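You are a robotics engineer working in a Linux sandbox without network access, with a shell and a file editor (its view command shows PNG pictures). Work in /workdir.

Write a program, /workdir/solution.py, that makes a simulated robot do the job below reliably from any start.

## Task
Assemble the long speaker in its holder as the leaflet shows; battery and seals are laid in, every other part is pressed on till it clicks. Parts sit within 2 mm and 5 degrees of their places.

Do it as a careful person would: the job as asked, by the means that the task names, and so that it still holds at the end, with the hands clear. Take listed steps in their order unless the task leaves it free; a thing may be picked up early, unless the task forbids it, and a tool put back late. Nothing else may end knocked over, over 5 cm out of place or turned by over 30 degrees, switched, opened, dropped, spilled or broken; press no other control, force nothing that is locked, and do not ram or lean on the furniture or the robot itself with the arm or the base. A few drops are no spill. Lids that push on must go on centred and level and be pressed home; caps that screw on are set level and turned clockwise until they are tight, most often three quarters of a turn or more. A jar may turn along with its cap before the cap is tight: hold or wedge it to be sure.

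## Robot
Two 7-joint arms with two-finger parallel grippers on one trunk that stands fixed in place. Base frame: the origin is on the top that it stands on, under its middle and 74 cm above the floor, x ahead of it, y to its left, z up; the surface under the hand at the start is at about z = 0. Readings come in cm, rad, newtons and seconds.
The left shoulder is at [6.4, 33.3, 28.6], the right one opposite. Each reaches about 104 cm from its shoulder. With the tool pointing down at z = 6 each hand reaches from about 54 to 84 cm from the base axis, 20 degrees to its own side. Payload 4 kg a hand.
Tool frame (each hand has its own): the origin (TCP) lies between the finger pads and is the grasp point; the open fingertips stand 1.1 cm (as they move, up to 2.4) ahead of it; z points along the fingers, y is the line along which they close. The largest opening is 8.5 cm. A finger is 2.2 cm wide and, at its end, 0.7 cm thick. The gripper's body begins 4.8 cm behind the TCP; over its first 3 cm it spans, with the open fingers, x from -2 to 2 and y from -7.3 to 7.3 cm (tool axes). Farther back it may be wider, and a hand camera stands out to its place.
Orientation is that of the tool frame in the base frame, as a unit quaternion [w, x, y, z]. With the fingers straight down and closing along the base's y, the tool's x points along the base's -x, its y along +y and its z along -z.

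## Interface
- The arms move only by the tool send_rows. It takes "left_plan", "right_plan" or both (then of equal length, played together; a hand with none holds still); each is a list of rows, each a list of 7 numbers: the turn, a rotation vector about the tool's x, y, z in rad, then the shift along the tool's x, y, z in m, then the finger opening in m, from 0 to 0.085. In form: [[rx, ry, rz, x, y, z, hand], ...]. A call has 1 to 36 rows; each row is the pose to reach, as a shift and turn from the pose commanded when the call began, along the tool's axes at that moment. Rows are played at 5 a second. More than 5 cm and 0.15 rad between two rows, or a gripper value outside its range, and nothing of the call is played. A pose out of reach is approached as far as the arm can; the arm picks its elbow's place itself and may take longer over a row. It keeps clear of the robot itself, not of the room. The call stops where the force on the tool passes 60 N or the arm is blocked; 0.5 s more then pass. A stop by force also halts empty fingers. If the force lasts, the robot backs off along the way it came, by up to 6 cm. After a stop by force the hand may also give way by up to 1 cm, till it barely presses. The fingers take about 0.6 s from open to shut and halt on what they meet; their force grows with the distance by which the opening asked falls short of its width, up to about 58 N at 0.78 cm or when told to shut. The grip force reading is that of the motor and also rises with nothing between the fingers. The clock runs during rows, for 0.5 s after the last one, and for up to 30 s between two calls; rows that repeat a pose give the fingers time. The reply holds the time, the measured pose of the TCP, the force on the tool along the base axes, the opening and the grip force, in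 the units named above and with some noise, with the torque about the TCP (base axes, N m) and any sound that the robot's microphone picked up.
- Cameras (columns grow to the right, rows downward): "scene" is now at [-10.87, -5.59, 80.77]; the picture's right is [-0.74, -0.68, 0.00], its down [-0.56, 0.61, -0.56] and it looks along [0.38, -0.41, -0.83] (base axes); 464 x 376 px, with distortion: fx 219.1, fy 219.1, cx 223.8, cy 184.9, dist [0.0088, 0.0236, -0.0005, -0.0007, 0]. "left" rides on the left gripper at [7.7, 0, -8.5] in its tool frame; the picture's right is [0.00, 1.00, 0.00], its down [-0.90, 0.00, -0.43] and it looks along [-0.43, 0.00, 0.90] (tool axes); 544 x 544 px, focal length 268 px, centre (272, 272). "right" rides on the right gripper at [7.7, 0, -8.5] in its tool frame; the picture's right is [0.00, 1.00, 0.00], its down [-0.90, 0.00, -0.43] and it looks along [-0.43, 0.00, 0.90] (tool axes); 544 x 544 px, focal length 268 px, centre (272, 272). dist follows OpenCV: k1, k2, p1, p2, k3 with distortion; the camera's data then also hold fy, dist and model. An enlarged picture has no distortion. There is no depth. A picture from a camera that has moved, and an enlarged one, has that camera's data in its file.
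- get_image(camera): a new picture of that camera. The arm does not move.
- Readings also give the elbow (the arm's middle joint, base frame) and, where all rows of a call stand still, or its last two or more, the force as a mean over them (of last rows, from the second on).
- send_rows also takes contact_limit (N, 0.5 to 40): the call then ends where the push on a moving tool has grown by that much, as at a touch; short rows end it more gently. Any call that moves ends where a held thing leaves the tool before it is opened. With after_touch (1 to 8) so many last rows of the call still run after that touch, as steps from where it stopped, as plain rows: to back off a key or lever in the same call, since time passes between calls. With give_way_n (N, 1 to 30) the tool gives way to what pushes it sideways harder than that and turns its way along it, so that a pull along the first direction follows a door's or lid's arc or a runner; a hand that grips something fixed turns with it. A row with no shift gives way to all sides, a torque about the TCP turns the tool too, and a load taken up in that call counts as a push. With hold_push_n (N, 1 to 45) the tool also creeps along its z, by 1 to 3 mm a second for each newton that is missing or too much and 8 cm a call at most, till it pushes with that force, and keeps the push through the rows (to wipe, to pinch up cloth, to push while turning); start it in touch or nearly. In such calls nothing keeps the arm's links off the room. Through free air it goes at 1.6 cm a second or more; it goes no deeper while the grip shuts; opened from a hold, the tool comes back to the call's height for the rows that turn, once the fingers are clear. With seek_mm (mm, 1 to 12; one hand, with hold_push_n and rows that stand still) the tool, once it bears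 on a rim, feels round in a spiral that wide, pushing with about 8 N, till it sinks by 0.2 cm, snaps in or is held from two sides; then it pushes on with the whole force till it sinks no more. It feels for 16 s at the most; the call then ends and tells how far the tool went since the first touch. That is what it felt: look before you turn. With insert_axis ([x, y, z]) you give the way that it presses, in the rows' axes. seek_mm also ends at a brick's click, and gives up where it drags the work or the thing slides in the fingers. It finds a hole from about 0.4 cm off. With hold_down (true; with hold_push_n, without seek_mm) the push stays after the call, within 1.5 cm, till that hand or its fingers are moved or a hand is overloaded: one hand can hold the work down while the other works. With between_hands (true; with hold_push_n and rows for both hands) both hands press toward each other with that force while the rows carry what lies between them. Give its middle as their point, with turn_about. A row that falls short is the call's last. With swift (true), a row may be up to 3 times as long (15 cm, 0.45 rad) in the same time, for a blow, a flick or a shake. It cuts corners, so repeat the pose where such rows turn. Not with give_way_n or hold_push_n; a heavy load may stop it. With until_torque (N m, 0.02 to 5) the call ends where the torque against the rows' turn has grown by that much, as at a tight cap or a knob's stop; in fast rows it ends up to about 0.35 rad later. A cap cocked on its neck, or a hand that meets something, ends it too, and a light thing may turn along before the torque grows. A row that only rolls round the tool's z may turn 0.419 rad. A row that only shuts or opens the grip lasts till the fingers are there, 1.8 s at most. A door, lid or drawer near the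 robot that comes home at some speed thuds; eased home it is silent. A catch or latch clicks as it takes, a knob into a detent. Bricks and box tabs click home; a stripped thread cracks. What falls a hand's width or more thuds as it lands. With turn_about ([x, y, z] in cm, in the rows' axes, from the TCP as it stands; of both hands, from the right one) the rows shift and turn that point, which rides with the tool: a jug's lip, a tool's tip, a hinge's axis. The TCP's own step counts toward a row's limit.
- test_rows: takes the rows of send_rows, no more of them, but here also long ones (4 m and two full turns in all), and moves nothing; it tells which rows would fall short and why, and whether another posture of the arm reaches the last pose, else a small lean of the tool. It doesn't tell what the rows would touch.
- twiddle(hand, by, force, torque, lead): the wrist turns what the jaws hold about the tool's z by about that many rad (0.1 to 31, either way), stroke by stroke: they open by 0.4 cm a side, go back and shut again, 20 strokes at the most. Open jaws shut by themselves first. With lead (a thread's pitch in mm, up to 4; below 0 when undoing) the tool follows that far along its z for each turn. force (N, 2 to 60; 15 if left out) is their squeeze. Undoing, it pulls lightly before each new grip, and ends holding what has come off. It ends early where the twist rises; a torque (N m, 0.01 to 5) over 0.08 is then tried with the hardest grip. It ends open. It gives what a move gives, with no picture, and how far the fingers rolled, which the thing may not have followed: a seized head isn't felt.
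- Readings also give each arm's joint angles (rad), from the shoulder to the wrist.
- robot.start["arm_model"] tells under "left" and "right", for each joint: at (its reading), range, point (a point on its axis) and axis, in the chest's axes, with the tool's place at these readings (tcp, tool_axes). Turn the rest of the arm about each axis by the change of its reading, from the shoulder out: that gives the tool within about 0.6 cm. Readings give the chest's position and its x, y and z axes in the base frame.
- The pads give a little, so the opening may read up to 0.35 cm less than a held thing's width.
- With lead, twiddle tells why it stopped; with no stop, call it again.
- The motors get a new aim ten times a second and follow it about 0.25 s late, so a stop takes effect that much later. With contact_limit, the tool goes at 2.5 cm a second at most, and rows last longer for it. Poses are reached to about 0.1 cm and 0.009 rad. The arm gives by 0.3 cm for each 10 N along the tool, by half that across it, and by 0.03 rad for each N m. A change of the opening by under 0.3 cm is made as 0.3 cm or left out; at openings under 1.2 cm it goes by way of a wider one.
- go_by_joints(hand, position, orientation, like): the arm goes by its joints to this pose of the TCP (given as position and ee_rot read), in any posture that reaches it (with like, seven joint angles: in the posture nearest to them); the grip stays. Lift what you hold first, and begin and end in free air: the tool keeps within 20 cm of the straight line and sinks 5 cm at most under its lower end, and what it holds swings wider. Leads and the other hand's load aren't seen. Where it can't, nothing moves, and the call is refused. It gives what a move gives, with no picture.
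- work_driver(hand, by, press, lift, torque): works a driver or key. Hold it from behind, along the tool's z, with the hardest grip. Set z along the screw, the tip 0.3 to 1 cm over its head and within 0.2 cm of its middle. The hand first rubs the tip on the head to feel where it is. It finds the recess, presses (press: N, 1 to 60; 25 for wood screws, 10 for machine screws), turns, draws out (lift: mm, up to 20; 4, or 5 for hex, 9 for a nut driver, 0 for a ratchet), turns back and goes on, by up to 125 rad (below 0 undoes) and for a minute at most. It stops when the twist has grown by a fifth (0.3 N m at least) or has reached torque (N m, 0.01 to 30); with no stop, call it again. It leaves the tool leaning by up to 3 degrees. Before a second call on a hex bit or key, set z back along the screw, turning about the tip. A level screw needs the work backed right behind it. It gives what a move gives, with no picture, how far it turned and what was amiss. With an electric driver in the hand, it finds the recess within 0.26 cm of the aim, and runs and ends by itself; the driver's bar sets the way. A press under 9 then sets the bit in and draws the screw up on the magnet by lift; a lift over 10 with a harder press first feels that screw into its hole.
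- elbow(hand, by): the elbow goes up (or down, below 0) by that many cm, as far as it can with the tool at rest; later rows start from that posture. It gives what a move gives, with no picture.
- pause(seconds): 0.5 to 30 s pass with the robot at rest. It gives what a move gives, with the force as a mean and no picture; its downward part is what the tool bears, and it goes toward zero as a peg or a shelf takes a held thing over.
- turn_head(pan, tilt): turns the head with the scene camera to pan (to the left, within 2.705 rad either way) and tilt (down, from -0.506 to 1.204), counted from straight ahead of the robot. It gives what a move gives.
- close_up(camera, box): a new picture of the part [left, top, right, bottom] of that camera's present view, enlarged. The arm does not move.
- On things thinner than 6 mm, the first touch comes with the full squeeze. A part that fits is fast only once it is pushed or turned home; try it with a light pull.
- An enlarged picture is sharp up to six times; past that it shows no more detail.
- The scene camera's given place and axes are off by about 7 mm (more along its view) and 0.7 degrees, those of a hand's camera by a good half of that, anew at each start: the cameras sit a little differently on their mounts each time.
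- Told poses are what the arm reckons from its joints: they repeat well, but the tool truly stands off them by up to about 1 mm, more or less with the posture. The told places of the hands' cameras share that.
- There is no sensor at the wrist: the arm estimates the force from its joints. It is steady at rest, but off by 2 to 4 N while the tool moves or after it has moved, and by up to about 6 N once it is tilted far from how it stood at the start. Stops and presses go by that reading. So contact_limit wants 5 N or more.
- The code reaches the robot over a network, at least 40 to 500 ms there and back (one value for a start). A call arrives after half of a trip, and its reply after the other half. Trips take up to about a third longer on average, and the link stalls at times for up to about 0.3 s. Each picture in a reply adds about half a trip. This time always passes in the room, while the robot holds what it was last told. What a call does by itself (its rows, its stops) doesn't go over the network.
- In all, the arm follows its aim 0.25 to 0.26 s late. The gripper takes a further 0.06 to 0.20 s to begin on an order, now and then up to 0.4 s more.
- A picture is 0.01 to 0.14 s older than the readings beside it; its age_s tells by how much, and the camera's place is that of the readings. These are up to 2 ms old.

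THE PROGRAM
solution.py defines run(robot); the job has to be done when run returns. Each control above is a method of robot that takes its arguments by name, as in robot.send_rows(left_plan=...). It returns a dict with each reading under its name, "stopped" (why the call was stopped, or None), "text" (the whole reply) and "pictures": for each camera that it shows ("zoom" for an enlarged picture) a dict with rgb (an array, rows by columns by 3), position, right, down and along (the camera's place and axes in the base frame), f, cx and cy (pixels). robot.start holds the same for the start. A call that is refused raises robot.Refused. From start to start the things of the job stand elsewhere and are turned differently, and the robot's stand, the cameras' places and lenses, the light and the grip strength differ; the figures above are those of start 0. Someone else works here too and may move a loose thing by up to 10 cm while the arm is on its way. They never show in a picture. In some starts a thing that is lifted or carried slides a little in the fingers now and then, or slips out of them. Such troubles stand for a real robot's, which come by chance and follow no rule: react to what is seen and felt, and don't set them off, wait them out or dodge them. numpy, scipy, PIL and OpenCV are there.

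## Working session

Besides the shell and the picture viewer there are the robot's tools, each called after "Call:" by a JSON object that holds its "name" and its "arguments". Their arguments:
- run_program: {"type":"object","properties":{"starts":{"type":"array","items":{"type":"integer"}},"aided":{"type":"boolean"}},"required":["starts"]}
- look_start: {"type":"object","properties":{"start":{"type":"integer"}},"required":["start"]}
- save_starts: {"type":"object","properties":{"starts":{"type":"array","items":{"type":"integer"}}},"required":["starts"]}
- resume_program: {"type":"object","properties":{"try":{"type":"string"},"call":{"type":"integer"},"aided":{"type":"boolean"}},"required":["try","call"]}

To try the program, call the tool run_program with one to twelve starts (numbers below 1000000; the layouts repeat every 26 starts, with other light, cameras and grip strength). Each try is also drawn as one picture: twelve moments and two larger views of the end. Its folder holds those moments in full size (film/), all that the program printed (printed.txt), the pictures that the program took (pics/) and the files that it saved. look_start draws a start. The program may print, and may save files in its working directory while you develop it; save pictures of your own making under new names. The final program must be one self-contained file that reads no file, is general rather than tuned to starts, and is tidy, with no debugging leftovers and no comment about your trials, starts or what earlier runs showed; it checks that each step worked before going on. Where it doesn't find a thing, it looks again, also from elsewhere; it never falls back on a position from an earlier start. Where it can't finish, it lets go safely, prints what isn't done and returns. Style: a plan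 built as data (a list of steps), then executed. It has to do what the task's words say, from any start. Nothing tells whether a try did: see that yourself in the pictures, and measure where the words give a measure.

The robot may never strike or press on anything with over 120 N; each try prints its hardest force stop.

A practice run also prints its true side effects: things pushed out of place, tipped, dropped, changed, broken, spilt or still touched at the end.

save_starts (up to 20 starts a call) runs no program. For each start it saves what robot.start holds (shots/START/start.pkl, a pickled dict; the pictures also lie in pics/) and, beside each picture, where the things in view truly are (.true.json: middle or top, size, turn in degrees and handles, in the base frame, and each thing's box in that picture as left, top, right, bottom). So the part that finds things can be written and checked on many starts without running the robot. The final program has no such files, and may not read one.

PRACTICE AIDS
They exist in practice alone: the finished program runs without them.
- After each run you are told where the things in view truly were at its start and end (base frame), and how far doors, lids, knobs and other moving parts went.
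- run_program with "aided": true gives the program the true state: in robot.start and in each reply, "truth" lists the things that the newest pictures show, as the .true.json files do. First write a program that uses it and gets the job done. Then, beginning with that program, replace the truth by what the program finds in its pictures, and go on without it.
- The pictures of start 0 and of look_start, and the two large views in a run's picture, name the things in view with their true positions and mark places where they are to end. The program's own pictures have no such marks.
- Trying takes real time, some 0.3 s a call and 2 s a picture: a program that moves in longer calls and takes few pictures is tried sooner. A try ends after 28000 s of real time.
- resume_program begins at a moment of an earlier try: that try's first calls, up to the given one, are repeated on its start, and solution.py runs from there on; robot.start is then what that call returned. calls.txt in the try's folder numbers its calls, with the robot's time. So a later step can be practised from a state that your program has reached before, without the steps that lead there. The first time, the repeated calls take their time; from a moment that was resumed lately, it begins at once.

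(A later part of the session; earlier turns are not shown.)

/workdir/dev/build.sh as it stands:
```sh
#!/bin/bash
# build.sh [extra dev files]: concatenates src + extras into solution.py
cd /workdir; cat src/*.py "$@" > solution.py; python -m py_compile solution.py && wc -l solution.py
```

```bash
cd /workdir && cat src/h_job.py | head -400
```

```text
# ---------------------------------------------------------------- doing the job

ATTEMPTS = 16
LOOKS = 6
POOR_GRIP = 3.5


class Search:
    """Tells where the way into a seat most likely is, given the places where the part caught."""

    def __init__(self, free_along):
        self.spots = np.stack(np.meshgrid(*[np.linspace(-0.4, 0.4, 81)] * 2), axis=-1).reshape(-1, 2)
        self.odds = np.exp(-(self.spots ** 2).sum(1) / (2 * 0.1 ** 2))
        self.window = np.array([np.inf if free_along else 0.055, 0.055])
        self.hops_left = 12 if free_along else 30

    def next_after(self, missed):
        self.hops_left -= 1
        if self.hops_left < 0:
            raise Trouble("it does not go in")
        self.odds *= 1 - 0.95 * np.exp(-(((self.spots - missed) / self.window) ** 4).sum(1))
        return self.spots[self.odds.argmax()]


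def wiping_path(centre, radius):
    """Tool poses that sweep the corners of the shut fingertips round a circle, each no lower than at the centre."""
    corners = np.array([(1.1 * x, 0.72 * y, tip_ahead(0)) for x in BOTH for y in BOTH]) @ centre[:3, :3].T
    path = []
    for angle in np.linspace(0, 4 * np.pi, 33):
        places = np.outer(np.arange(0, 2, 0.02), turn("z", angle)[:, 0]) - corners.mean(0) * (1, 1, 0)
        radii = np.linalg.norm((places[:, None] + corners)[..., :2], axis=2)
        last = (radii.max(1) < min(1.4 + 0.15 * angle, radius)).sum()
        outer = radii[last] > min(1.5, radii[last].max() - 0.3)
        path.append(shifted(centre, places[last] + (corners[:, 2].min() - corners[outer, 2].min()) * UP))
    return path


@dataclass
class Way:
    """A part, the frame of it that a hold is to take, and the spot where it is laid down if not at its seat."""
    cost: float
    part: Part
    frame: np.ndarray
    hold: Hold
    spot: np.ndarray = None


def unfinished(lean, before):
    """The cost of setting a part down at a lean, from which it falls either upright or into another lie."""
    if lean < 0.45:
        return 15 * lean ** 2
    return 10 + 3 * lean + 30 * max(lean - 1.5, 0) if lean < before - 0.5 else 35


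class Job:
    def __init__(self, robot):
        self.scene = Scene()
        self.hands = {side: Hand(robot, side) for side in SHOULDER}
        self.hand = None
        self.hold, self.picked_from, self.failed_holds, self.pressed_in_vain = None, None, [], False
        self.spots, self.unseen, self.tried = None, None, []
        self.shell, self.before = None, None

    # -- moving about

    def travel(self, hand, goal):
        """Takes the hand to the goal: an empty one high and by the joints, a full one along a low line if it can."""
        balls, things = gripper_balls(round(hand.width, 1)), self.scene.obstacles(hand.part)
        if hand.part:
            balls = np.vstack([balls, placed(hand.held, balls_of(hand.part.kind.shape))])
        floor = 26 if self.scene.shell is None else 2.5 if hand.part else 10
        far = np.abs(joints_for(hand.side, goal) - hand.joints).max() > 0.35
        tipping = abs(goal[2, 2] - hand.pose[2, 2]) > 0.3
        swings, glides = [(self.swing, max(floor, 5) + more) for more in (0, 10, 20)], [(self.glide, floor)]
        moves = swings + glides if far and (tipping or not hand.part) else glides + swings
        if not any(move(hand, goal, balls, things, height) for move, height in moves):
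            raise Trouble(f"there is no way for the {hand.side} hand")

    @staticmethod
    def glide(hand, goal, balls, things, floor):
        way = route(hand, goal, balls, things, min(floor, max(bottom(tool, balls) for tool in (hand.pose, goal))))
        stops = [way[0], *way, way[-1], goal] if way else []
        for first in range(0, len(stops), 12):
            hand.lift_elbow()
            try:
                hand.go(*stops[first:first + 12], stride=1.5 if hand.part else 3.0)
            except OutOfReach:
                return False
        return bool(way)

    @staticmethod
    def swing(hand, goal, balls, things, floor):
        start, way = swing_route(hand, goal, balls, things, floor)
        if way and (start[2, 3] > hand.pose[2, 3] or not hand.part and abs(hand.opening - hand.width) > 0.3):
            hand.go(start)
        arrived = bool(way) and all(map(hand.swing_to, way))
        if arrived:
            hand.go(goal)
        return arrived

    def park(self, hand):
        """Folds the arm up, turned away from the other one as far as the room allows."""
        outward = np.sign(SHOULDER[hand.side][1])
        for swing in outward * np.arange(1.3, -0.3, -0.15):
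            tool = pose(SHOULDER[hand.side] + turn("z", swing) @ (27, 0, 10), turn("z", swing + np.pi) @ DOWN)
            if room_for(hand.side, tool, gripper_balls(WIDE_OPEN), self.scene.things()) >= 3:
                return self.travel(hand, tool)

    def bring(self, side, opening, goal):
        """Brings the empty hand of that side to the goal, with the other one out of its way."""
        hand = self.hands[side]
        if self.hand is not hand:
            self.park(self.hands["left" if side == "right" else "right"])
            self.hand = hand
        if hand.mount_error is None:
            hand.calibrate()
        hand.opening = opening
        self.travel(hand, goal)
        return hand

    # -- finding things

    def find_workplace(self):
        """Finds the shell in its holder and the leaflet behind it, then the parts."""
        scene = self.scene
        for side, tool in FIRST_OUTLOOKS:
            overview = self.bring(side, WIDE_OPEN, tool).look_round()
            view, spots = overview.among(scene.things()), lattice(range(6, 61, 3), range(-75, 46, 3))
            for seen in sightings(view, SHELL_IN_HOLDER, 2, spots[view.shows(spots)])[:2]:
                if self.confirm_workplace(view, seen.frame):
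                    self.spots = scene.table_spots()
                    self.unseen = np.ones(len(self.spots))
                    return self.take_stock(overview)
        raise Trouble("the holder and the leaflet are not to be seen")

    def confirm_workplace(self, overview, frame):
        scene = self.scene
        view = self.hand.look_at(SHELL_IN_HOLDER, frame, 1, scene.things())
        holder = find([view], SHELL_IN_HOLDER, frame, (0.3, 0.3, 0.03, 0.002, 0.002, 0.02))
        ways_round = [on_table(holder.frame) @ flat_pose(0, 0, 0, yaw) for yaw in (0, np.pi)]
        bench = max(ways_round, key=lambda way: way[0, 1])
        foot = bench @ pose((0, 23, 0))
        leaflet = find([overview], LEAFLET, leaflet_frame(foot), (3, 1.5, 0.01, 0.002, 0.002, 0.05), foot, 0.3)
        if min(holder.match, leaflet.match) < 0.5:
            return False
        view = view.among([(Shape(9.0, SHELL.blocks[0]), bench)])
        scene.shell = max(ways_round, key=lambda way: fit([view], FITTINGS, way, (0.1, 0.1, 0.03, 0, 0, 0.005)).match)
        scene.bench = bench
        scene.furniture += [(SURROUNDINGS, bench), (LEAFLET, leaflet.frame)]
        return True

    def survey(self, kinds, fallen=None):
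        """Looks over the table from one place after another till no part of these kinds is missing."""
        for look in range(LOOKS):
            if (look or not fallen) and not any(map(self.scene.missing, kinds)):
                return
            things, balls = self.scene.things(), gripper_balls(WIDE_OPEN)
            free = [(side, tool) for side, tool in outlooks()
                    if reaches(side, tool) and room_for(side, tool, balls, things) >= 3]
            worth = [in_sight(tool, self.spots, things) @ self.unseen * (1 if side == self.hand.side else 0.7)
                     for side, tool in free]
            side, tool = free[np.argmax(worth)]
            self.take_stock(self.bring(side, WIDE_OPEN, tool).look_round(), fallen)

    def look_down(self, side, tool):
        view = self.bring(side, WIDE_OPEN, tool).look_at(HOLDER, self.scene.shell, 1)
        self.scene.align(view)
        return view

    def note_holder(self):
        """Keeps a picture of the holder from straight above, so that a part that falls onto it will stand out."""
        scene, things = self.scene, self.scene.things()
        tools = [scene.shell @ pose(26 * UP, turn("z", yaw) @ DOWN @ turn("y", lean)) @ pose(-MOUNT[:3, 3])
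                 for yaw in np.arange(0, 2 * np.pi, np.pi / 8) for lean in (0, -0.25, -0.5)]
        tools = [tool for tool in tools if in_sight(tool, carry(scene.shell, HOLDER.corners), []).all()]
        outlook = min(product(SHOULDER, tools), key=lambda pair: strain(*pair, WIDE_OPEN, things, 1.5) + np.abs(
            joints_for(*pair) - self.hands[pair[0]].joints).max() + 5 * (pair[0] != self.hand.side))
        self.before = outlook, self.look_down(*outlook)

    def search_holder(self, kind):
        """Looks for a part of that kind where the holder looks unlike it did before the step; tells whether one is there."""
        scene, shape, (outlook, before) = self.scene, kind.shape, self.before
        view = self.look_down(*outlook)
        changed, scale = changes(before, view), view.focal / (view.eye[2] - 3)
        on_holder = HOLDER.box.outside(carry(inverse(scene.shell), view.points_at(3))) < 1
        density = cv2.GaussianBlur(changed * on_holder, (0, 0), 0.5 * shape.radius * scale)
        if density.max() < 0.12:
            return False
        places = [view.points_at(level + shape.middle[2]).reshape(-1, 3)[density.argmax()] for level in (1.5, 4.8)]
        close = self.hand.look_at(shape, pose(places[0]), shape.radius, scene.things())
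        close.mask = sample(cv2.dilate(changed, np.ones((7, 7))), view.project(close.points_at(3)))
        found = max((identify(close, kind, place) for place in places), key=lambda found: merit(close, shape, found.frame))
        if found.match > 0.3:
            scene.loose.append(Part(kind, found.frame, close, on_holder=True))
        return found.match > 0.3

    def search_round(self, place, kind):
        """Looks for a part of that kind however it lies, first near the place."""
        scene = self.scene
        self.spots, self.tried = np.vstack([scene.table_spots(), scene.shell_spots()]), []
        self.unseen = 0.03 + np.exp(-(np.linalg.norm(self.spots[:, :2] - place[:2], axis=1) / 10) ** 2)
        self.survey([kind], kind)

    def take_stock(self, overview, fallen=None):
        """Forgets the parts that are gone from the view, and adds the missing ones that it shows."""
        scene = self.scene
        scene.align(overview)
        for part in [part for part in scene.loose if part.view is None]:
            view = overview.among(scene.things(part))
            shown = view.shows(carry(part.frame, part.kind.shape.corners + 0.1 * UP))
            found = locate(view, part.kind, part.frame) if shown.mean() > 0.5 else Fit(part.frame, 0.0)
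            if found.match > (0.6 if part.doubtful else 0.3):
                part.frame, part.doubtful = on_table(found.frame), False
            elif shown.all():
                scene.loose.remove(part)
        for kind in sorted(filter(scene.missing, KINDS), key=lambda kind: kind is fallen):
            (self.pick_out_fallen if kind is fallen else self.pick_out_upright)(overview.among(scene.things()), kind)
        self.unseen *= 1 - 0.9 * in_sight(self.hand.pose, self.spots, scene.things())

    def seen_upright(self, view, kind):
        """The likeliest sightings of a kind that stands on the table."""
        spots = self.spots[view.shows(self.spots + 0.5 * UP) & (self.spots[:, 2] == 0)]
        return [found for found in (sightings(view, kind.shape, kind.turns, spots)[:4] if len(spots) else [])
                if found.match > 0.3 and not self.scene.taken(kind, found.frame)]

    def pick_out_upright(self, view, kind):
        """Takes an enlarged look at each of the likeliest sightings of a kind, and keeps the best ones as parts."""
        scene, looks, seen = self.scene, [], [found.frame for found in self.seen_upright(view, kind)]
        while seen and scene.missing(kind):
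            frame, seen = seen[0], [other for other in seen if gap(other, seen[0]) > 1.5]
            looks.append(recognise(self.hand.look_at(kind.shape, frame, 1.5, scene.things()), kind, frame[:3, 3]))
            for found in sorted(looks, key=lambda found: -found.match):
                if found.match > (0.65 if seen else 0.42) and scene.missing(kind) and not scene.taken(kind, found.frame):
                    scene.loose.append(Part(kind, on_table(found.frame), doubtful=found.match < 0.6))

    def pick_out_fallen(self, view, kind):
        """Takes an enlarged look at the oddest places in the view, and keeps what looks most like the kind."""
        scene, looks = self.scene, []
        fixed, reach = [view.known[0], *scene.furniture], kind.shape.radius
        places = [(carry(found.frame, kind.shape.middle), (found.match / 0.6) ** 8) for found in self.seen_upright(view, kind)]
        places += [(place, strength) for place, strength in odd_places(view) if clearance(as_balls([place]), fixed) > 0.8]
        places = [(place, strength * self.interest(place)) for place, strength in places]
        places = [place for place, interest in sorted(places, key=lambda pair: -pair[1]) if interest > 0]
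        while places and len(looks) < 5 and all(found.match < 0.55 for found, _ in looks):
            place, places = places[0], [other for other in places if np.linalg.norm((other - places[0])[:2]) > reach]
            self.tried.append(place)
            close = self.hand.look_at(kind.shape, pose(place), min(1.5 * reach, reach + 2), scene.things())
            found = identify(close, kind, place, may_be_hidden=False)
            looks.append((replace(found, match=found.match * (not scene.taken(kind, found.frame))), close))
        for found, close in sorted(looks, key=lambda look: -look[0].match)[:1]:
            if found.match > 0.42:
                scene.loose.append(Part(kind, found.frame, close, doubtful=found.match < 0.55))

    def interest(self, place):
        """How likely a place is for what is sought: less so where it has been looked for, and on other parts."""
        gaps = np.linalg.norm(self.spots[:, :2] - place[:2], axis=1)
        covered = clearance(as_balls([place]), [(part.kind.shape, part.frame) for part in self.scene.loose]) < 0.4
        doubts = covered + sum(np.linalg.norm((place - other)[:2]) < 2 for other in self.tried)
        return (gaps.min() < 3) * np.sqrt(self.unseen[gaps.argmin()]) * 0.4 ** doubts

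    def sight_shell(self, step, shape, cover):
        """Finds the shell's frame from the shape's edges round the step's seat; tells whether they are to be seen."""
        scene = self.scene
        view = self.hand.look_at(SHELL, scene.shell, 0, [(step.kind.shape, cover)])
        found = find([view], shape, scene.shell, (0.2, 0.2, 0.05, 0.002, 0.002, 0.005), scene.shell @ pose(step.seat))
        if found.match > 0.4:
            self.shell = found.frame
            scene.move_shell(found.frame)
        return found.match > 0.4

    def sight_seat(self, step):
        """The frame of a part that lies at the step's seat, and how far it is aside and above; none where none does."""
        scene, shape = self.scene, step.kind.shape
        self.hand.set_opening(WIDE_OPEN)
        self.sight_shell(step, (assembly if shape.radius < 6 else in_holder)(scene.done), scene.shell @ pose(step.seat))
        seat = self.shell @ pose(step.seat)
        view = self.hand.look_at(shape, seat, 0.8, [(assembly(scene.done), scene.shell)])
        found = find([view], shape, seat, (0.15, 0.15, 0.15, 0.05, 0.05, 0.03 * (step.kind.turns != ROUND)))
        if found.match < 0.45 or not (colours_fit(view, shape, found.frame) or view.evidence(shape, found.frame) > 0.55):
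            return None, np.inf, np.inf
        errors = carry(inverse(seat) @ found.frame, shape.corners * (0.8, 0.8, 0)) - shape.corners * (0.8, 0.8, 0)
        return found.frame, np.linalg.norm(errors[:, :2], axis=1).max(), errors[:, 2].max()

    # -- choosing holds

    def bother(self, hold):
        """What a hold costs wherever it is used: more with the idle hand, and where the like has failed."""
        return hold.cost + 1.5 * (hold.side != self.hand.side) + 1.2 * sum(map(hold.resembles, self.failed_holds)) ** 2

    def ranked(self, kind, grips, strain_of):
        """The feasible holds with their costs, the cheapest first."""
        costs = {hold: self.bother(hold) + strain_of(hold)[0] for hold in holds_of(kind, grips)}
        return {hold: costs[hold] for hold in sorted(costs, key=costs.get) if costs[hold] < np.inf}

    def ways_to_seat(self, step, part):
        """Ways to pick an upright part: for its seat at once, or to regrip it at a spot."""
        scene, kind = self.scene, part.kind
        picking = self.ranked(kind, kind.grips, lambda hold: scene.pick_strain(hold, part, twins(kind, part.frame)))
        seating = self.ranked(kind, kind.grips, lambda hold: scene.seat_strain(hold, step, part))
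        frames = {hold: scene.pick_strain(hold, part, twins(kind, part.frame))[1] for hold in picking}
        ways = [Way(seating[hold] + picking[hold], part, frames[hold], hold) for hold in seating if hold in picking]
        pairs = [(picking[first] + 2 * seating[second] + REGRIP_COST, first, second)
                 for first in list(picking)[:3] for second in list(seating)[:2]]
        for cost, first, second in sorted(pairs, key=lambda pair: pair[0]):
            if all(cost < way.cost for way in ways) and (spot := scene.spot_for(part, first, second=second)) is not None:
                ways.append(Way(cost, part, frames[first], first, spot))
        return ways

    def ways_to_right(self, part):
        """A way to pick a part however it lies: to turn it towards upright, or to lay it where that can be done.

        On the holder a sure grip matters more than a quick turn.
        """
        scene, kind, frame = self.scene, part.kind, part.frame
        haste = 0.15 if part.on_holder else 1.0
        plans = [(self.bother(hold) + haste * unfinished(lean_of(kind, turned), lean_of(kind, frame)), hold, turned)
                 for hold in grabs(kind, frame) for turned in (turned_up(kind, frame, hold), frame)]
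        plans.sort(key=lambda plan: plan[0])
        handiest = next((hold for _, hold, _ in plans if straddles(kind, frame, hold)), None)
        for hopeful in (True, False):
            strains = ((scene.pick_strain(hold, part, [frame])[0], cost, hold, turned) for cost, hold, turned in plans
                       if (turned is not frame) == hopeful and straddles(kind, frame, hold))
            feasible = [(cost + strain + 8 * drop, hold, lie)
                        for strain, cost, hold, turned in islice((entry for entry in strains if entry[0] < np.inf), 25)
                        for lie, drop in [landing(kind, turned, hold)]]
            for cost, hold, lie in sorted(feasible, key=lambda entry: entry[0])[:4]:
                stuck = lean_of(kind, lie) > max(lean_of(kind, frame) - 0.5, 0.45)
                if (spot := scene.spot_for(part, hold, lie, handiest if stuck else None)) is not None:
                    return [Way(cost + REGRIP_COST, part, frame, hold, spot)]
        return []

    def ways_to_clear(self, part):
        """Ways to take a neighbour away that lies close to the part."""
        scene, ways, balls = self.scene, [], placed(part.frame, balls_of(part.kind.shape))

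        def close(other, frame):
            return frame is None or clearance(balls, [(other.kind.shape, frame)]) < 2

        for other in scene.loose:
            if other is not part and other.view is None and close(other, other.frame):
                frames = twins(other.kind, other.frame)
                picking = self.ranked(other.kind, other.kind.grips, lambda hold: scene.pick_strain(hold, other, frames))
                ways += [Way(CLEARING_COST + picking[hold], other, scene.pick_strain(hold, other, frames)[1], hold, spot)
                         for hold in list(picking)[:2] if not close(other, spot := scene.spot_for(other, hold))]
        return ways

    def choose(self, step):
        """The handiest way to get on with a part for the step, if there is one; a part that has fallen comes first."""
        ways, parts = [], self.scene.parts(step.kind)
        for part in [part for part in parts if part.view] or parts:
            ways += tilt_of(part.frame) < UPRIGHT and self.ways_to_seat(step, part) or self.ways_to_right(part)
            ways += [] if part.doubtful else self.ways_to_clear(part)
        return min(ways, key=lambda way: way.cost, default=None)

    # -- handling parts

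    def hover_over(self, part, side, opening, tool):
        """Brings the hand over a tool pose at the part, and makes sure where the holder is if that is near."""
        scene, hand = self.scene, self.bring(side, opening, shifted(tool, HOVER * UP))
        if HOLDER.box.outside(carry(inverse(scene.shell), part.middle)) < 2:
            scene.align(hand.look_at(HOLDER, scene.shell, 0))
        return hand

    def inspect(self, way):
        """Brings the hand over the part and looks at it; tells whether it lies as the hold needs it to."""
        scene, part, kind, self.hold = self.scene, way.part, way.part.kind, way.hold
        opening = np.clip(way.hold.grip.width + 2.5, 5.0 if part.view else 0.0, WIDE_OPEN)
        hand = self.hover_over(part, way.hold.side, opening, way.frame @ way.hold.tool)
        if part.on_holder:
            found = Fit(part.frame, 1.0)
        else:
            view = hand.look_at(kind.shape, way.frame, 1.0, scene.things(part))
            found = identify(view, kind, part.middle, (part.view, way.frame)) if part.view else locate(view, kind, way.frame)
        if found.match < (0.33 if part.view and not part.doubtful else 0.4):
            scene.decoys += [part.frame] if part.doubtful else []
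            scene.loose.remove(part)
            raise Trouble("it is no longer where it was")
        part.frame = twin_like(kind, found.frame, way.frame) if part.view else on_table(found.frame)
        part.frame, part.doubtful = min(ways_up(kind, part.frame), key=lambda frame: tilt_of(frame) > np.pi - 0.5), False
        return (angle_between(part.frame, way.frame) < 0.2 and (way.spot is not None or tilt_of(part.frame) < UPRIGHT)
                and scene.pick_strain(way.hold, part, [part.frame], 0.08)[0] < np.inf)

    def take(self, part, hold):
        """Closes the fingers on the part that the hand is over."""
        hand, grip, tool = self.hand, hold.grip, part.frame @ hold.tool
        hand.opening = grip.opening
        depth = carry(part.frame, part.kind.shape.skin)[:, 2].max() - bottom(tool, gripper_balls(grip.opening))
        hand.go(shifted(tool, (depth + 0.5) * UP), contact_limit=15)
        if hand.follow([tool, tool], 0.4, contact_limit=10) and hand.pose[2, 3] > tool[2, 3] + 0.2:
            raise Trouble("the fingers meet something")
        hand.set_opening(grip.width - grip.squeeze)
        while not grip.seats and hand.width < hand.opening + 0.12 and hand.opening > max(grip.width - 1.5, 0.2):
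            hand.set_opening(hand.opening - 0.4)
        hand.part, hand.held, self.picked_from = part, inverse(hand.pose) @ part.frame, part.frame
        part.view, part.on_holder = None, False
        hand.feel_part()

    def sight_held(self, leeway):
```

```bash
cd /workdir && cat src/h_job.py | tail -n +401
```

```text
        """Finds how the part really lies in the hand, and tells whether it has slid; a small one then has to be laid down."""
        hand, part, shape = self.hand, self.hand.part, self.hand.part.kind.shape
        view, pads = hand.look_at(shape, part.frame, 0.6), hand.pose @ pose((0, 0, tip_ahead(hand.width) - 0.3))
        steady = fit([view], shape, part.frame, leeway, pads)
        moved = find([view], shape, part.frame, (0.25, leeway[1] + 0.025, 0.25, 0.01, 0.08, 0.02), pads)
        slid = moved.match > steady.match + 0.1 and view.apart(shape, steady.frame, moved.frame) > 0.12
        part.frame = moved.frame if slid else steady.frame
        hand.held = inverse(hand.pose) @ part.frame
        if (moved.match < 0.58 or shape.radius < 3 or self.hold.grip.slide) if slid else steady.match < 0.28:
            raise Trouble("it has slid in the fingers")
        if slid:
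            self.hold = replace(self.hold, tool=inverse(hand.held))
        return slid

    def lay_down(self, spot):
        """Puts the held part on the table; how it lies is not known unless it was set down upright."""
        hand, part = self.hand, self.hand.part
        goal = spot @ inverse(hand.held)
        self.travel(hand, shifted(goal, 2.5 * UP))
        if not hand.follow([shifted(goal, 0.9 * UP)], 0.6, contact_limit=10):
            hand.follow([shifted(goal, -0.5 * UP)], 0.15, contact_limit=6)
        part.lost = tilt_of(spot) > 3 * UPRIGHT or abs(hand.pose[2, 3] - goal[2, 3]) > 0.3
        hand.part, part.frame = None, on_table(part.frame)
        hand.set_opening(hand.width + 1.0)
        hand.rise(HOVER)

    def way_to_drag(self, part):
        """A shift after which the part is easier to take, and a hold on its top that can draw it there."""
        scene, chance = self.scene, np.random.default_rng(len(self.failed_holds))
        slides = sorted(scene.slides(part), key=lambda slide: slide[1] + 0.4 * np.linalg.norm(slide[0]) + chance.random())
        holds = sorted(holds_of(part.kind, tips(0, 0, -0.1, ALONG)), key=self.bother)
        for shift, _ in slides[:8]:
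            things = [(shape, shifted(frame, -share * shift)) for shape, frame in scene.round_about(part) for share in (0, 0.5, 1)]
            things.append((part.kind.shape, shifted(part.frame, -0.4 * UP)))
            for hold, summit in product(holds, summits(part.kind, part.frame)):
                frames = [flat_pose(*summit, yaw_of(scene.shell) + k * np.pi / 2) for k in range(4)]
                cost, frame = best_twin(hold, frames, 0, things, 0.03)
                if cost < np.inf:
                    return shift, replace(hold, tool=inverse(part.frame) @ frame @ hold.tool)
        raise Trouble("no hand can get at it where it lies")

    def drag(self, part):
        """Sets the fingertips on top of the part and draws it to where there is more room to take it."""
        self.hold, self.pressed_in_vain = None, False
        shift, hold = self.way_to_drag(part)
        hand = self.hover_over(part, hold.side, 0.0, part.frame @ hold.tool)
        tool = part.frame @ hold.tool
        hand.go(shifted(tool, 1.2 * UP), stride=1, contact_limit=10)
        hand.follow([shifted(tool, -1.2 * UP)], 0.15, contact_limit=6)
        pressing = shifted(hand.pose, -7 * give_of(hold.side, tool) @ UP)
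        hand.play([pressing] * 2, loaded=True)
        hand.follow([shifted(pressing, shift + 0.3 * unit(shift))] * 2, 0.25, loaded=True, contact_limit=18)
        hand.follow([shifted(hand.pose, HOVER * UP)], 0.5)

    def fetch(self, step):
        """Takes a part for the step, upright and in a hold that can seat it; a poor grip is not tried twice running."""
        for _ in range(10):
            if not self.scene.parts(step.kind):
                raise Trouble("it is not to be found")
            way = self.choose(step)
            if way is None or all(hold and hold.grip.cost > POOR_GRIP for hold in (way.hold, self.hold)):
                self.drag(way.part if way else self.scene.parts(step.kind)[-1])
                raise Trouble("it had to be drawn aside")
            if self.inspect(way):
                hand = self.hand
                self.take(way.part, way.hold)
                if way.spot is None:
                    self.sight_held((0.1, 0.025 + abs(hand.width - way.hold.grip.width), 0.025, 0.005, 0.005, 0.02))
                    hand.rise(1.5)
                    return way.part
                hand.rise(1.5)
                self.lay_down(way.spot)
                if way.part.lost:
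                    self.scene.loose.remove(way.part)
                    self.search_round(way.spot[:3, 3], way.part.kind)
        raise Trouble("no hold suits it")

    def peeking(self, tool):
        """The tool pose moved aside so far that a long part in the hand leaves the shell's rim in view."""
        hand, scene, shape = self.hand, self.scene, self.hand.part.kind.shape
        rim, balls = carry(scene.shell, SHELL.blocks[0].outline(0.5)[0] + 4.8 * UP), gripper_balls(round(hand.width, 1))
        places = [shifted(tool, scene.shell[:3, 0] * way) for way in (-3.5, 3.5) if shape.radius > 6]
        places = [there for there in places
                  if reaches(hand.side, there) and room_for(hand.side, there, balls, scene.things(hand.part)) > 0.5]
        return max([tool, *places], key=lambda there: in_sight(there, rim, [(shape, there @ hand.held)]).sum())

    def aim_at_seat(self, step):
        """Brings the held part over its seat; gives the tool pose that seats the part."""
        hand, scene, part = self.hand, self.scene, self.hand.part
        height = max(assembly(scene.done).high[2] - step.seat[2], 0) + 1.0
        for _ in range(3):
            cost, seat = scene.seat_strain(self.hold, step, part, hand.joints[6])
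            if cost == np.inf:
                break
            seat = inverse(scene.shell) @ seat
            self.travel(hand, self.peeking(shifted(scene.shell @ seat, height * UP) @ inverse(hand.held)))
            if not self.sight_held((0.05, 0.03, 0.03, 0.01, 0.03, 0.02)):
                if not self.sight_shell(step, assembly(scene.done), part.frame):
                    raise Trouble("the shell is not to be seen")
                return self.shell @ seat @ inverse(hand.held)
        raise Trouble("it cannot be seated as it is held")

    def hemmed_in(self):
        """Whether the held part has no room to move across the shell."""
        hand, across, ends = self.hand, self.scene.shell[:3, 1], []
        start = shifted(hand.pose, 0.06 * UP)
        for side in (*BOTH, 0):
            hand.play([shifted(start, 0.18 * side * across)] * 3, loaded=True)
            ends.append((hand.pose[:3, 3] + GIVE * hand.force) @ across)
        return ends[0] - ends[1] < 0.18

    def lower(self, step, goal):
        """Lowers the held part to its seat, feeling for the way in where it catches."""
        hand, axes = self.hand, self.scene.shell[:3, :2]
        search, hop = Search(step.free_along), np.zeros(3)
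        hand.go(at_height(goal, hand.pose[2, 3]), stride=1)
        hand.follow([shifted(goal, 2.2 * UP)], 0.8, contact_limit=8)
        rest = hand.force
        while True:
            hand.follow([shifted(goal, hop - 0.25 * UP)], 0.15, contact_limit=6)
            caught = hand.pose[2, 3] - goal[2, 3]
            if caught < step.entry or caught < step.entry + 0.18 and self.hemmed_in():
                return
            while hand.pose[2, 3] - goal[2, 3] > max(caught - 0.15, step.entry - 0.08):
                missed = (hand.pose[:3, 3] - goal[:3, 3]) * (1, 1, 0)
                hand.aim = shifted(hand.aim, 0.6 * (missed - hop - GIVE * (hand.force - rest) * (1, 1, 0)))
                hop = axes @ search.next_after(missed @ axes)
                over, aside = (shifted(goal, place + (caught + 0.15) * UP) for place in (missed, hop))
                hand.play([over, over, aside, aside, *[shifted(aside, -0.45 * UP)] * 2], loaded=True)

    def let_go(self):
        """Frees the fingers; where the shell leaves them no room to open, they slide off the part's end."""
        hand, grip = self.hand, self.hold.grip
        hand.part = None
        for slide in (grip.slide, 0.8, 0.8):
            hand.set_opening(grip.width + grip.slack + 0.1 * (grip.slide > 0))
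            if grip.slide:
                hand.follow([shifted(hand.pose, self.scene.shell[:3, 0] * slide)] * 2, 0.25)
                hand.set_opening(grip.width - 0.6)
            if hand.width < hand.opening + 0.3:
                break
        hand.follow([shifted(hand.pose, 4 * UP)], 0.5)

    def put_in(self, step):
        """Takes a part to the step's seat and leaves it there."""
        part = self.fetch(step)
        goal = self.aim_at_seat(step)
        self.lower(step, goal)
        if step.clicks and not self.hold.grip.drop:
            self.hand.press(13, self.hand.pose[2, 3] - goal[2, 3] + 0.15)
        self.let_go()
        self.pressed_in_vain = False
        return part

    def wipe(self, step, tool):
        """Sweeps the shut fingertips round just over the collar, so that a ring that has caught on it drops."""
        hand, opening = self.hand, self.hand.opening
        path = wiping_path(pose((*carry(self.shell, step.seat)[:2], tool[2, 3] + 0.24), tool[:3, :3]), step.collar + 0.17)
        hand.opening = 0.0
        hand.go(shifted(path[0], UP), stride=0.8)
        hand.follow([*path, path[0], shifted(path[0], UP)], 0.3)
        hand.opening = opening

    def hover_to_press(self, step, part):
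        """Brings a hand over the step's seat; gives the tool pose in which its fingertips are on the seated part."""
        scene = self.scene
        seats, things = twins(step.kind, scene.shell @ pose(step.seat)), scene.things(part)

        def strain_of(hold):
            cost, seat = best_twin(hold, seats, hold.grip.width, things, 0.02)
            return cost + 80 * step.clicks * give_of(hold.side, seat @ hold.tool)[2, 2], seat

        hold = next(iter(self.ranked(step.kind, step.kind.presses, strain_of)), None)
        if hold is None:
            raise Trouble("no hand can press it")
        tool = self.shell @ inverse(scene.shell) @ strain_of(hold)[1] @ hold.tool
        self.bring(hold.side, hold.grip.width, shifted(tool, HOVER * UP))
        return tool

    def press_home(self, step, part):
        """Presses the part with the fingertips: firmly where it has to click, else lightly."""
        tool, hand = self.hover_to_press(step, part), self.hand
        if step.collar:
            self.wipe(step, tool)
        hand.go(shifted(tool, 1.2 * UP), stride=1, contact_limit=10)
        hand.follow([shifted(tool, -0.3 * UP)], 0.15, contact_limit=6)
        hand.press(52 if step.clicks else 12, 0.8)
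        hand.follow([shifted(hand.pose, UP)], 0.5)
        hand.rise(HOVER - 1)

    def sits(self, step, part):
        """Makes sure by sight that a part that is only laid in lies in its seat."""
        frame, aside, above = self.sight_seat(step)
        if frame is None:
            part.lost = True
            raise Trouble("it is not at its seat")
        part.frame = frame
        return aside < 0.2 and above < (0.22 if step.collar else 0.45)

    def clicks(self):
        return sum(hand.clicks for hand in self.hands.values())

    def install(self, step, part, clicks):
        """Puts a part in, unless one already lies at the seat, and presses till it is home."""
        part = part or self.put_in(step)
        for _ in range(3):
            if not step.clicks or self.clicks() == clicks:
                self.press_home(step, part)
            if self.clicks() > clicks if step.clicks else self.sits(step, part):
                self.scene.loose.remove(part)
                self.scene.done += (step,)
                return
        self.pressed_in_vain = True
        raise Trouble("it does not click" if step.clicks else "it lies askew")

    def free_hand(self):
        """Backs the hand off, and lays down what it holds: at a free spot, or else where it came from."""
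        hand = self.hand
        if not hand.part:
            hand.set_opening(max(hand.opening, hand.width + 0.3))
        hand.follow([shifted(hand.pose, np.clip(15 - hand.pose[2, 3], 0, HOVER) * UP)], 0.5, contact_limit=20)
        if hand.part:
            hold = replace(self.hold, tool=inverse(hand.held))
            spot = self.scene.spot_for(hand.part, hold, landing(hand.part.kind, hand.part.frame, hold)[0])
            self.lay_down(self.picked_from if spot is None else spot)

    def left_in_seat(self, step):
        """The part that lies at the step's seat and only has to be pressed, if there is one."""
        self.shell = self.scene.shell
        for part in self.scene.parts(step.kind):
            if not self.pressed_in_vain and gap(pose(part.middle), self.shell @ pose(step.seat)) < 0.8:
                self.hover_to_press(step, part)
                frame, aside, above = self.sight_seat(step)
                if aside < 0.3 and above < step.entry + 0.3:
                    part.frame, part.lost = frame, False
                    return part
        return None

    def recover(self, step, clicks):
        """Empties the hand and looks again round the place of the trouble; gives a part that has got into its seat."""
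        scene, place = self.scene, self.hand.pose[:3, 3]
        self.failed_holds.append(self.hold)
        if step.clicks and self.clicks() > clicks:
            self.hand.part = None
            self.free_hand()
            return min(scene.parts(step.kind), key=lambda part: gap(part.frame, scene.shell @ pose(step.seat)))
        self.free_hand()
        if part := self.left_in_seat(step):
            return part
        in_doubt = step.kind.domed or len(self.failed_holds) % 3 == 0
        for part in scene.parts(step.kind):
            part.lost |= in_doubt or part.view is not None or scene.over_shell(part.middle)
        scene.loose = [part for part in scene.loose if not part.lost]
        if not (scene.missing(step.kind) and self.before and self.search_holder(step.kind)):
            self.search_round(place, step.kind)
        return self.left_in_seat(step)

    def perform(self, step):
        self.failed_holds, self.pressed_in_vain, clicks = [], False, self.clicks()
        for attempt in range(ATTEMPTS):
            try:
                if not attempt:
                    self.note_holder()
                return self.install(step, self.recover(step, clicks) if attempt else None, clicks)
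            except Exception as trouble:
                print(f"{step.name}: {trouble}")
        raise Trouble(f"the {step.name} could not be put in")


def run(robot):
    job = Job(robot)
    try:
        job.find_workplace()
        job.survey(KINDS)
        for step in PLAN:
            job.perform(step)
    except Exception as trouble:
        print(f"Stopped: {trouble}")
    try:
        job.free_hand()
        job.park(job.hand)
    except Exception as trouble:
        print(f"While drawing back: {trouble}")
    undone = [step.name for step in PLAN[len(job.scene.done):]]
    print(f"Not done: {', '.join(undone)}." if undone else "The speaker is assembled.")
```

```bash
cd /workdir && cat src/g_scene.py src/f_tumbled.py
```

```text
# ---------------------------------------------------------------- the plan

@dataclass(frozen=True)
class Step:
    """A part and its seat (x, y, z of its underside) in the shell's frame.

    Once it is less than entry over the seat it is past every edge that could catch it. A part that does not click is
    only laid in; a ring goes over a collar of the given radius.
    """
    name: str
    kind: Kind
    seat: tuple
    entry: float
    free_along: bool = False
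    clicks: bool = True
    collar: float = 0.0


PLAN = [
    Step("battery", BATTERY, (-5.0, 0, 1.2), 0.35, clicks=False),
    Step("battery clip", CLIP, (-3.6, 0, 1.9), 0.3, free_along=True),
    Step("board", BOARD, (4.8, 0, 1.8), 0.35),
    Step("module", MODULE, (2.1, 0, 1.96), 0.27, free_along=True),
    Step("baffle", BAFFLE, (0, 0, 4.23), 0.35),
    Step("first seal", SEAL, (-6.6, 0, 5.23), 0.55, clicks=False, collar=1.8),
    Step("second seal", SEAL, (2.8, 0, 5.23), 0.55, clicks=False, collar=1.8),
    Step("first driver", DRIVER, (-6.6, 0, 3.78), 0.45),
    Step("second driver", DRIVER, (2.8, 0, 3.78), 0.45),
    Step("bass disc", DISC, (-1.9, 0, 4.73), 0.3),
    Step("button", BUTTON, (7.6, -1.5, 5.35), 0.4),
    Step("knob", KNOB, (7.6, 1.1, 5.35), 0.4),
    Step("grille", GRILLE, (-1.9, 0, 5.23), 0.35),
]


@cache
def assembly(steps):
    """The shell with the parts of these steps in their seats."""
    return Shape(0.1, *SHELL.blocks, *(block.moved(*step.seat) for step in steps for block in step.kind.shape.blocks))


@cache
def in_holder(steps):
    return Shape(0.15, *assembly(steps).blocks, *HOLDER.blocks)


# ---------------------------------------------------------------- what lies where

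REGRIP_COST, CLEARING_COST = 5.0, 20.0
UPRIGHT = 0.04


@dataclass(eq=False)
class Part:
    """A loose part. One that has fallen keeps the view in which it was found; a doubtful one may be something else.

    One that was seen to be new on the holder needs no second look.
    """
    kind: Kind
    frame: np.ndarray
    view: View = None
    doubtful: bool = False
    on_holder: bool = False
    lost: bool = False

    @property
    def middle(self):
        return carry(self.frame, self.kind.shape.middle)


class Scene:
    """The furniture, the shell with the steps done so far, and the loose parts that have been seen."""

    def __init__(self):
        self.furniture = [(TRUNK, np.eye(4))]
        self.bench, self.shell = None, None
        self.loose, self.done, self.decoys = [], (), []

    def things(self, without=None):
        built = [] if self.shell is None else [(assembly(self.done), self.shell), (HOLDER, self.shell)]
        return self.furniture + built + [(part.kind.shape, part.frame) for part in self.loose if part is not without]

    def obstacles(self, without):
        """The things as a passing hand takes them: all but the furniture are solid boxes."""
        return self.furniture + [(shape.hull, frame) for shape, frame in self.things(without)[len(self.furniture):]]

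    def parts(self, kind):
        return [part for part in self.loose if part.kind is kind]

    def missing(self, kind):
        return sum(step.kind is kind for step in PLAN[len(self.done):]) > len(self.parts(kind))

    def over_shell(self, place):
        return HOLDER.box.outside(carry(inverse(self.shell), place)) < 0

    def move_shell(self, frame):
        for part in self.loose:
            if part.on_holder:
                part.frame = on_table(frame) @ inverse(self.shell) @ part.frame
        self.shell = on_table(frame)

    def align(self, view):
        """Puts the shell where this view shows it, so that what else the view shows fits in with it."""
        found = find([view], in_holder(self.done), self.shell, (0.25, 0.25, 0.02, 0, 0, 0.003), grain=0.08)
        if found.match > 0.45 and len(view.edges(in_holder(self.done), found.frame)[0]) > 80:
            self.move_shell(found.frame)

    def taken(self, kind, frame):
        """Whether something known lies at the frame that could be mistaken for a part of this kind."""
        seats = [self.shell @ pose(step.seat) for step in self.done if step.kind is kind]
        return any(gap(other, frame) < 1.2 for other in [*seats, *self.decoys, *(part.frame for part in self.loose)])

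    def table_spots(self):
        """Places on the table where a part might lie."""
        spots = carry(self.bench, lattice(range(-30, 58, 3), range(-33, 41, 3)))
        fixed = [*self.furniture, (HOLDER, self.shell)]
        return spots[[clearance(np.array([[*spot[:2], 0.5, 0]]), fixed) > 0.2 for spot in spots]]

    def shell_spots(self):
        """Places on the holder and the shell where a part might have fallen, each as high as what is there."""
        spots = lattice(np.arange(-11, 11.1, 2.75), (-4.3, 0, 4.3)) + 0.8 * UP
        for block in assembly(self.done).blocks:
            spots[:, 2] = np.maximum(spots[:, 2], block.top * (block.outside(spots) < 0))
        return carry(self.shell, spots)

    def free_frames(self, part, lie, room):
        """For each place on the table, the nearest first, the frames in which the part has that much room in that lie."""
        shape, things = part.kind.shape, self.things(part)
        places = carry(self.bench, lattice(range(-24, 41, 4), range(-24, 21, 4)))
        for place in sorted(places, key=lambda place: np.linalg.norm(place - [part.middle, self.shell[:3, 3]], axis=1).sum()):
            if clearance(as_balls([place]), things) > room:
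                frames = [flat_pose(*place, yaw) @ lie for yaw in np.arange(0, 2 * np.pi, np.pi / 12)]
                yield [frame for frame in frames if clearance(placed(frame, balls_of(shape)), things) > room]

    def spot_for(self, part, first, lie=np.eye(4), second=None):
        """A frame at which the first hold can lay the part down in that lie, and the second can take it up."""
        things, start = self.things(part), joints_for(first.side, part.frame @ first.tool)
        for frames in chain(self.free_frames(part, lie, 2.8), self.free_frames(part, lie, 1.2)):
            for frame in sorted(frames, key=lambda frame: np.abs(joints_for(first.side, frame @ first.tool) - start).max()):
                if best_twin(first, [frame], first.grip.width + 1.0, things, 0.8)[0] < 1.5 and (second is None or best_twin(
                        second, twins(part.kind, frame) if tilt_of(lie) < UPRIGHT else [frame],
                        second.grip.width + 1.0, things, 0.8)[0] < 1.5):
                    return frame
        return None

    def round_about(self, part):
        """The things as they hem a part in: the shell is solid from outside, and has thick walls from inside."""
        inside = CAVITY.outside(carry(inverse(self.shell), part.middle)) < 0
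        return [*self.things(part), (THICK_WALLS if inside else SHELL.hull, self.shell)]

    def pick_strain(self, hold, part, frames, slack=0.0):
        """Loose things may be brushed aside for a pick, but not the shell or the holder."""
        needed = (-0.03 if self.over_shell(part.middle) else -0.3) - slack
        return best_twin(hold, frames, hold.grip.opening, self.round_about(part), needed)

    def slides(self, part):
        """Level shifts that the part has room for, each with the cost of taking it from there."""
        kind, things = part.kind, self.round_about(part)
        skin = carry(part.frame, kind.shape.skin[::len(kind.shape.skin) // 400 + 1]) + 0.15 * UP
        touching = min(clearance(as_balls(skin), things), 0) - 0.06
        holds = [hold for hold in grabs(kind, part.frame) if hold.side == "left" and not hold.lean]
        holds = sorted((hold for hold in holds if straddles(kind, part.frame, hold)), key=lambda hold: hold.cost)[:60]
        hands = [(hold.cost, placed(part.frame @ hold.tool, gripper_balls(hold.grip.opening))) for hold in holds]
        for yaw in yaw_of(self.shell) + np.arange(0, 2 * np.pi, np.pi / 8):
            shifts = np.outer(np.arange(0.25, 5.1, 0.25), turn("z", yaw)[:, 0])
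            for shift in list(takewhile(lambda shift: clearance(as_balls(skin + shift), things) > touching, shifts))[::-3]:
                yield shift, min((cost + 30 * max(0.2 - clearance(balls + np.r_[shift, 0], things), 0) for cost, balls in hands), default=0)

    def seat_strain(self, hold, step, part, wrist=None):
        if not hold.grip.seats:
            return np.inf, None
        frames = twins(step.kind, self.shell @ pose(step.seat + hold.grip.drop * UP))[:1 if hold.grip.slide else None]
        return best_twin(hold, frames, hold.grip.width + hold.grip.slack, self.things(part), -0.03, wrist)


# ---------------------------------------------------------------- finding a part that has fallen

PATCH, CELLS_PER_RADIUS = 120, 24


def odd_places(view):
    """Places where the view shows unexplained edges that run in more than one direction, each with a strength."""
    field = edge_field(view.tone)
    view.unexplained(np.zeros((1, 1, 2)))
    field *= cv2.erode(view.mask, np.ones((3, 3)))[..., None]
    field *= np.linalg.norm(field, axis=2, keepdims=True)
    amount, bias = (cv2.GaussianBlur(part, (0, 0), 9) for part in (np.linalg.norm(field, axis=2), field))
    strength = amount - np.linalg.norm(bias, axis=2)
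    peaks = np.argwhere((strength == cv2.dilate(strength, np.ones((21, 21)))) & (strength > 0.04))
    return [(view.spot_behind(peak[::-1]), strength[tuple(peak)]) for peak in peaks]


def texture(tone):
    """The fine detail of a picture's brightness, which soft shadows leave alone, and its hues."""
    light = tone.mean(2, keepdims=True)
    return np.dstack([1.5 * (light[..., 0] - cv2.GaussianBlur(light, (0, 0), 5)), 2.5 * cv2.GaussianBlur(tone - light, (0, 0), 1.5)])


def changes(before, view):
    """Which pixels of the view are unlike what an earlier view from the same place shows there."""
    earlier, kernel = sample(before.tone, before.project(view.points_at(3))), np.ones((3, 3))
    pair = texture(view.tone - np.median(view.tone - earlier, axis=(0, 1))), texture(earlier)
    beyond = np.max([np.maximum(a - cv2.dilate(b, kernel), cv2.erode(b, kernel) - a) for a, b in (pair, pair[::-1])], axis=(0, 3))
    return np.float32(cv2.GaussianBlur(beyond.clip(0, 0.15), (0, 0), 1.5) > 0.05)


@cache
def aspects(kind):
    """How a kind looks from all sides: each view's axes, edge points and directions; edges that fall together count once."""
    shape, views, result = kind.shape, [], []
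    for polar in np.linspace(0, np.pi, 19 if kind.turns == ROUND else 13):
        count = 1 if kind.turns == ROUND else max(4 * round(6 * np.sin(polar)) // kind.turns, 1)
        views += [turn("z", 2 * np.pi * k / count / kind.turns) @ turn("y", polar) for k in range(count)]
    stride, width = int(0.5 * shape.radius / CELLS_PER_RADIUS / shape.spacing) + 1, shape.radius / CELLS_PER_RADIUS
    for axes in views:
        points, directions = (values[::stride] for values in shape.edges_seen(shape.middle + 22 * axes[:, 2]))
        points, directions = (points - shape.middle) @ axes, directions @ axes[:, :2]
        lengths, directions = np.linalg.norm(directions, axis=1), unit(directions)
        nearness = np.exp(-((points[:, None, :2] - points[:, :2]) ** 2).sum(2) / (2 * width ** 2))
        crowd = (nearness * (directions @ directions.T) ** 2) @ lengths * stride * shape.spacing / (2.5 * width)
        result.append((axes, points, directions * np.sqrt(lengths / np.maximum(crowd, 1))[:, None]))
    return result


def guesses(view, kind, place):
    """Frames near the place, turned any way, in which the kind's edges are like those in the view; the best first."""
    shape, cell, far, scored = kind.shape, kind.shape.radius / CELLS_PER_RADIUS, np.linalg.norm(view.eye - place), []
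    spectra = np.array([pattern_spectrum(points * far / (far - points[:, 2:]) / cell, directions, (PATCH, PATCH))
                        / np.linalg.norm(directions) for _, points, directions in aspects(kind)], np.complex64)
    cells = cell * np.stack(np.meshgrid(*[np.arange(PATCH) - PATCH / 2] * 2, [0]), axis=-1)[:, :, 0]
    view, near = copy(view), np.linalg.norm(cells, axis=2) < shape.radius + 0.5
    view.tone = cv2.GaussianBlur(view.tone, (0, 0), 0.3 * cell * view.focal / view.depth(place))
    for roll in np.linspace(0, 2 * np.pi, 48, endpoint=False):
        plane = pose(place, facing(view.eye - place) @ turn("z", roll))
        scores = fft.ifft2(edge_spectrum(view, carry(plane, cells)) * spectra).real[:, near]
        scored += [(score.max(), plane, cells[near][score.argmax()], aspect[0]) for score, aspect in zip(scores, aspects(kind))]
    chosen = []
    for _, plane, middle, axes in sorted(scored, key=lambda entry: -entry[0]):
        frame = plane @ pose(middle, axes.T) @ pose(-shape.middle)
        if all(angle_between(twin_like(kind, frame, other), other) > 0.4 for other in chosen):
            chosen.append(frame)
            yield frame


def rested(view, shape, frame):
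    """The frame moved along the line of sight to the nearest place where the shape rests on something."""
    middle, skin = carry(frame, shape.middle), carry(frame, shape.skin)
    sight = unit(middle - view.eye)
    steps = np.arange(-7, 0.01, 0.07) / -sight[2] - skin[:, 2].min() / sight[2]
    slim = (skin + (middle - skin) * (1, 1, 0) * 0.12 / shape.radius)[::len(skin) // 300 + 1]
    near = [thing for thing in view.known[1:] if clearance(as_balls(middle + np.outer(steps, sight), shape.radius), [thing]) < 0]
    free = np.array([clearance(as_balls(slim + step * sight), near) > -0.05 for step in steps])
    return shifted(frame, min(steps[free & ~np.r_[free[1:], False]], key=abs, default=0) * sight)


def squared(kind, frame):
    """The frame turned about the part's middle so that those of its axes that are nearly level are quite so."""
    up = frame[2, :3]
    sizes = np.r_[[np.hypot(*up[:2])] * 2, abs(up[2])] if kind.turns == ROUND else np.abs(up)
    nearly_up = frame[:3, :3] @ unit(up * (sizes > 0.33))
    return turned_about(frame, kind.shape.middle, -np.arccos(min(nearly_up[2], 1)) * facing(nearly_up)[:, 1])


def refined(view, shape, frame):
    """Fits the shape to what lies near the frame, however it is turned, and sets it on what is under it."""
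    frame = rested(view, shape, frame)
    for depth, swing in ((0.7, 0.12), (0.05, 0.05)):
        middle = carry(frame, shape.middle)
        leeway, pivot = (0.12, 0.12, depth, swing, swing, swing), pose(middle, facing(view.eye - middle))
        frame = rested(view, shape, find([view], shape, frame, leeway, pivot, max(0.02 * shape.radius, 0.05)).frame)
    return frame


def merit(view, shape, frame):
    """How much more speaks for the shape lying in this frame than against it."""
    return (view.support(shape, frame)[1] - 0.35).sum() * shape.spacing * min(view.evidence(shape, frame) / 0.4, 1)


def realigned(view, shape, frame, leeway=(0.2, 0.2, 0.1, 0, 0, 0.06)):
    """Fits the shape to what lies near the frame, leaning as it does there."""
    frame = rested(view, shape, frame)
    return find([view], shape, frame, leeway, pose(carry(frame, shape.middle))).frame


def right_way_round(view, kind, frame, likely_up):
    """The frame of a domed part or that turned over: a rounded end is shaded differently at its rim, a flat one is not."""
    shape, sight = kind.shape, unit(view.eye - frame[:3, 3])
    away, facing_eye = sorted((frame, turned_over(kind, frame)), key=lambda way: way[:3, 2] @ sight)
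    if facing_eye[:3, 2] @ sight < 0.35:
        return max(away, facing_eye, key=lambda way: way[:3, 2] @ likely_up)
    circle = np.array([turn("z", angle)[:, 0] for angle in np.linspace(0, 2 * np.pi, 96, endpoint=False)])
    rings = np.array([(shape.high[0] - inset) * circle + shape.high[2] * UP for inset in (0.45, 0.35, 0.25, 0.08)])
    tones, places = (values.reshape(4, 16, 6, 3).mean(2) for values in (sample(view.tone, view.project(carry(facing_eye, rings))), rings))
    uneven = tones - places @ np.linalg.lstsq(places[:3].reshape(-1, 3), tones[:3].reshape(-1, 3), rcond=None)[0]
    return facing_eye if np.median(np.linalg.norm(uneven[3] - uneven[2], axis=1)) > 0.052 else away


def identify(view, kind, place, earlier=None, may_be_hidden=True):
    """The best fit of the kind to what lies near the place, however it lies; a square lie is the likelier one.

    An earlier look, as a view and the frame found in it, has its say too.
    """
    shape = kind.shape
    frames = [recognise(view, kind, place).frame, *(refined(view, shape, frame) for frame in islice(guesses(view, kind, place), 7))]
    frames = sorted(frames, key=lambda frame: -merit(view, shape, frame))[:3]
    frames += [realigned(view, shape, earlier[1])] if earlier else []
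    squares = [realigned(view, shape, realigned(view, shape, squared(kind, frame)), (0.05, 0.05, 0.01, 0, 0, 0.02))
               for frame in frames]
    merits = np.array([merit(view, shape, frame) for frame in frames + squares])
    if earlier:
        merits += [merit(earlier[0], shape, realigned(earlier[0], shape, frame)) for frame in frames + squares]
    frame = (frames + squares)[np.argmax(merits * np.repeat([1, 1.2], len(frames)))]
    frame = min(ways_up(kind, frame), key=tilt_of)
    if kind.domed:
        frame = right_way_round(view, kind, frame, earlier[1][:3, 2] if earlier else UP)
    return Fit(frame, view.evidence(shape, frame) * colours_fit(view, shape, frame, may_be_hidden))
```

```bash
cd /workdir && rm -rf src_v5 && cp -r src src_v5 && dev/build.sh dev/dbg.py && df -h /workdir | tail -1 && du -sh runs
```

```text
2503 solution.py
/dev/vda        252G   12G   70G  15% /
11G	runs
```

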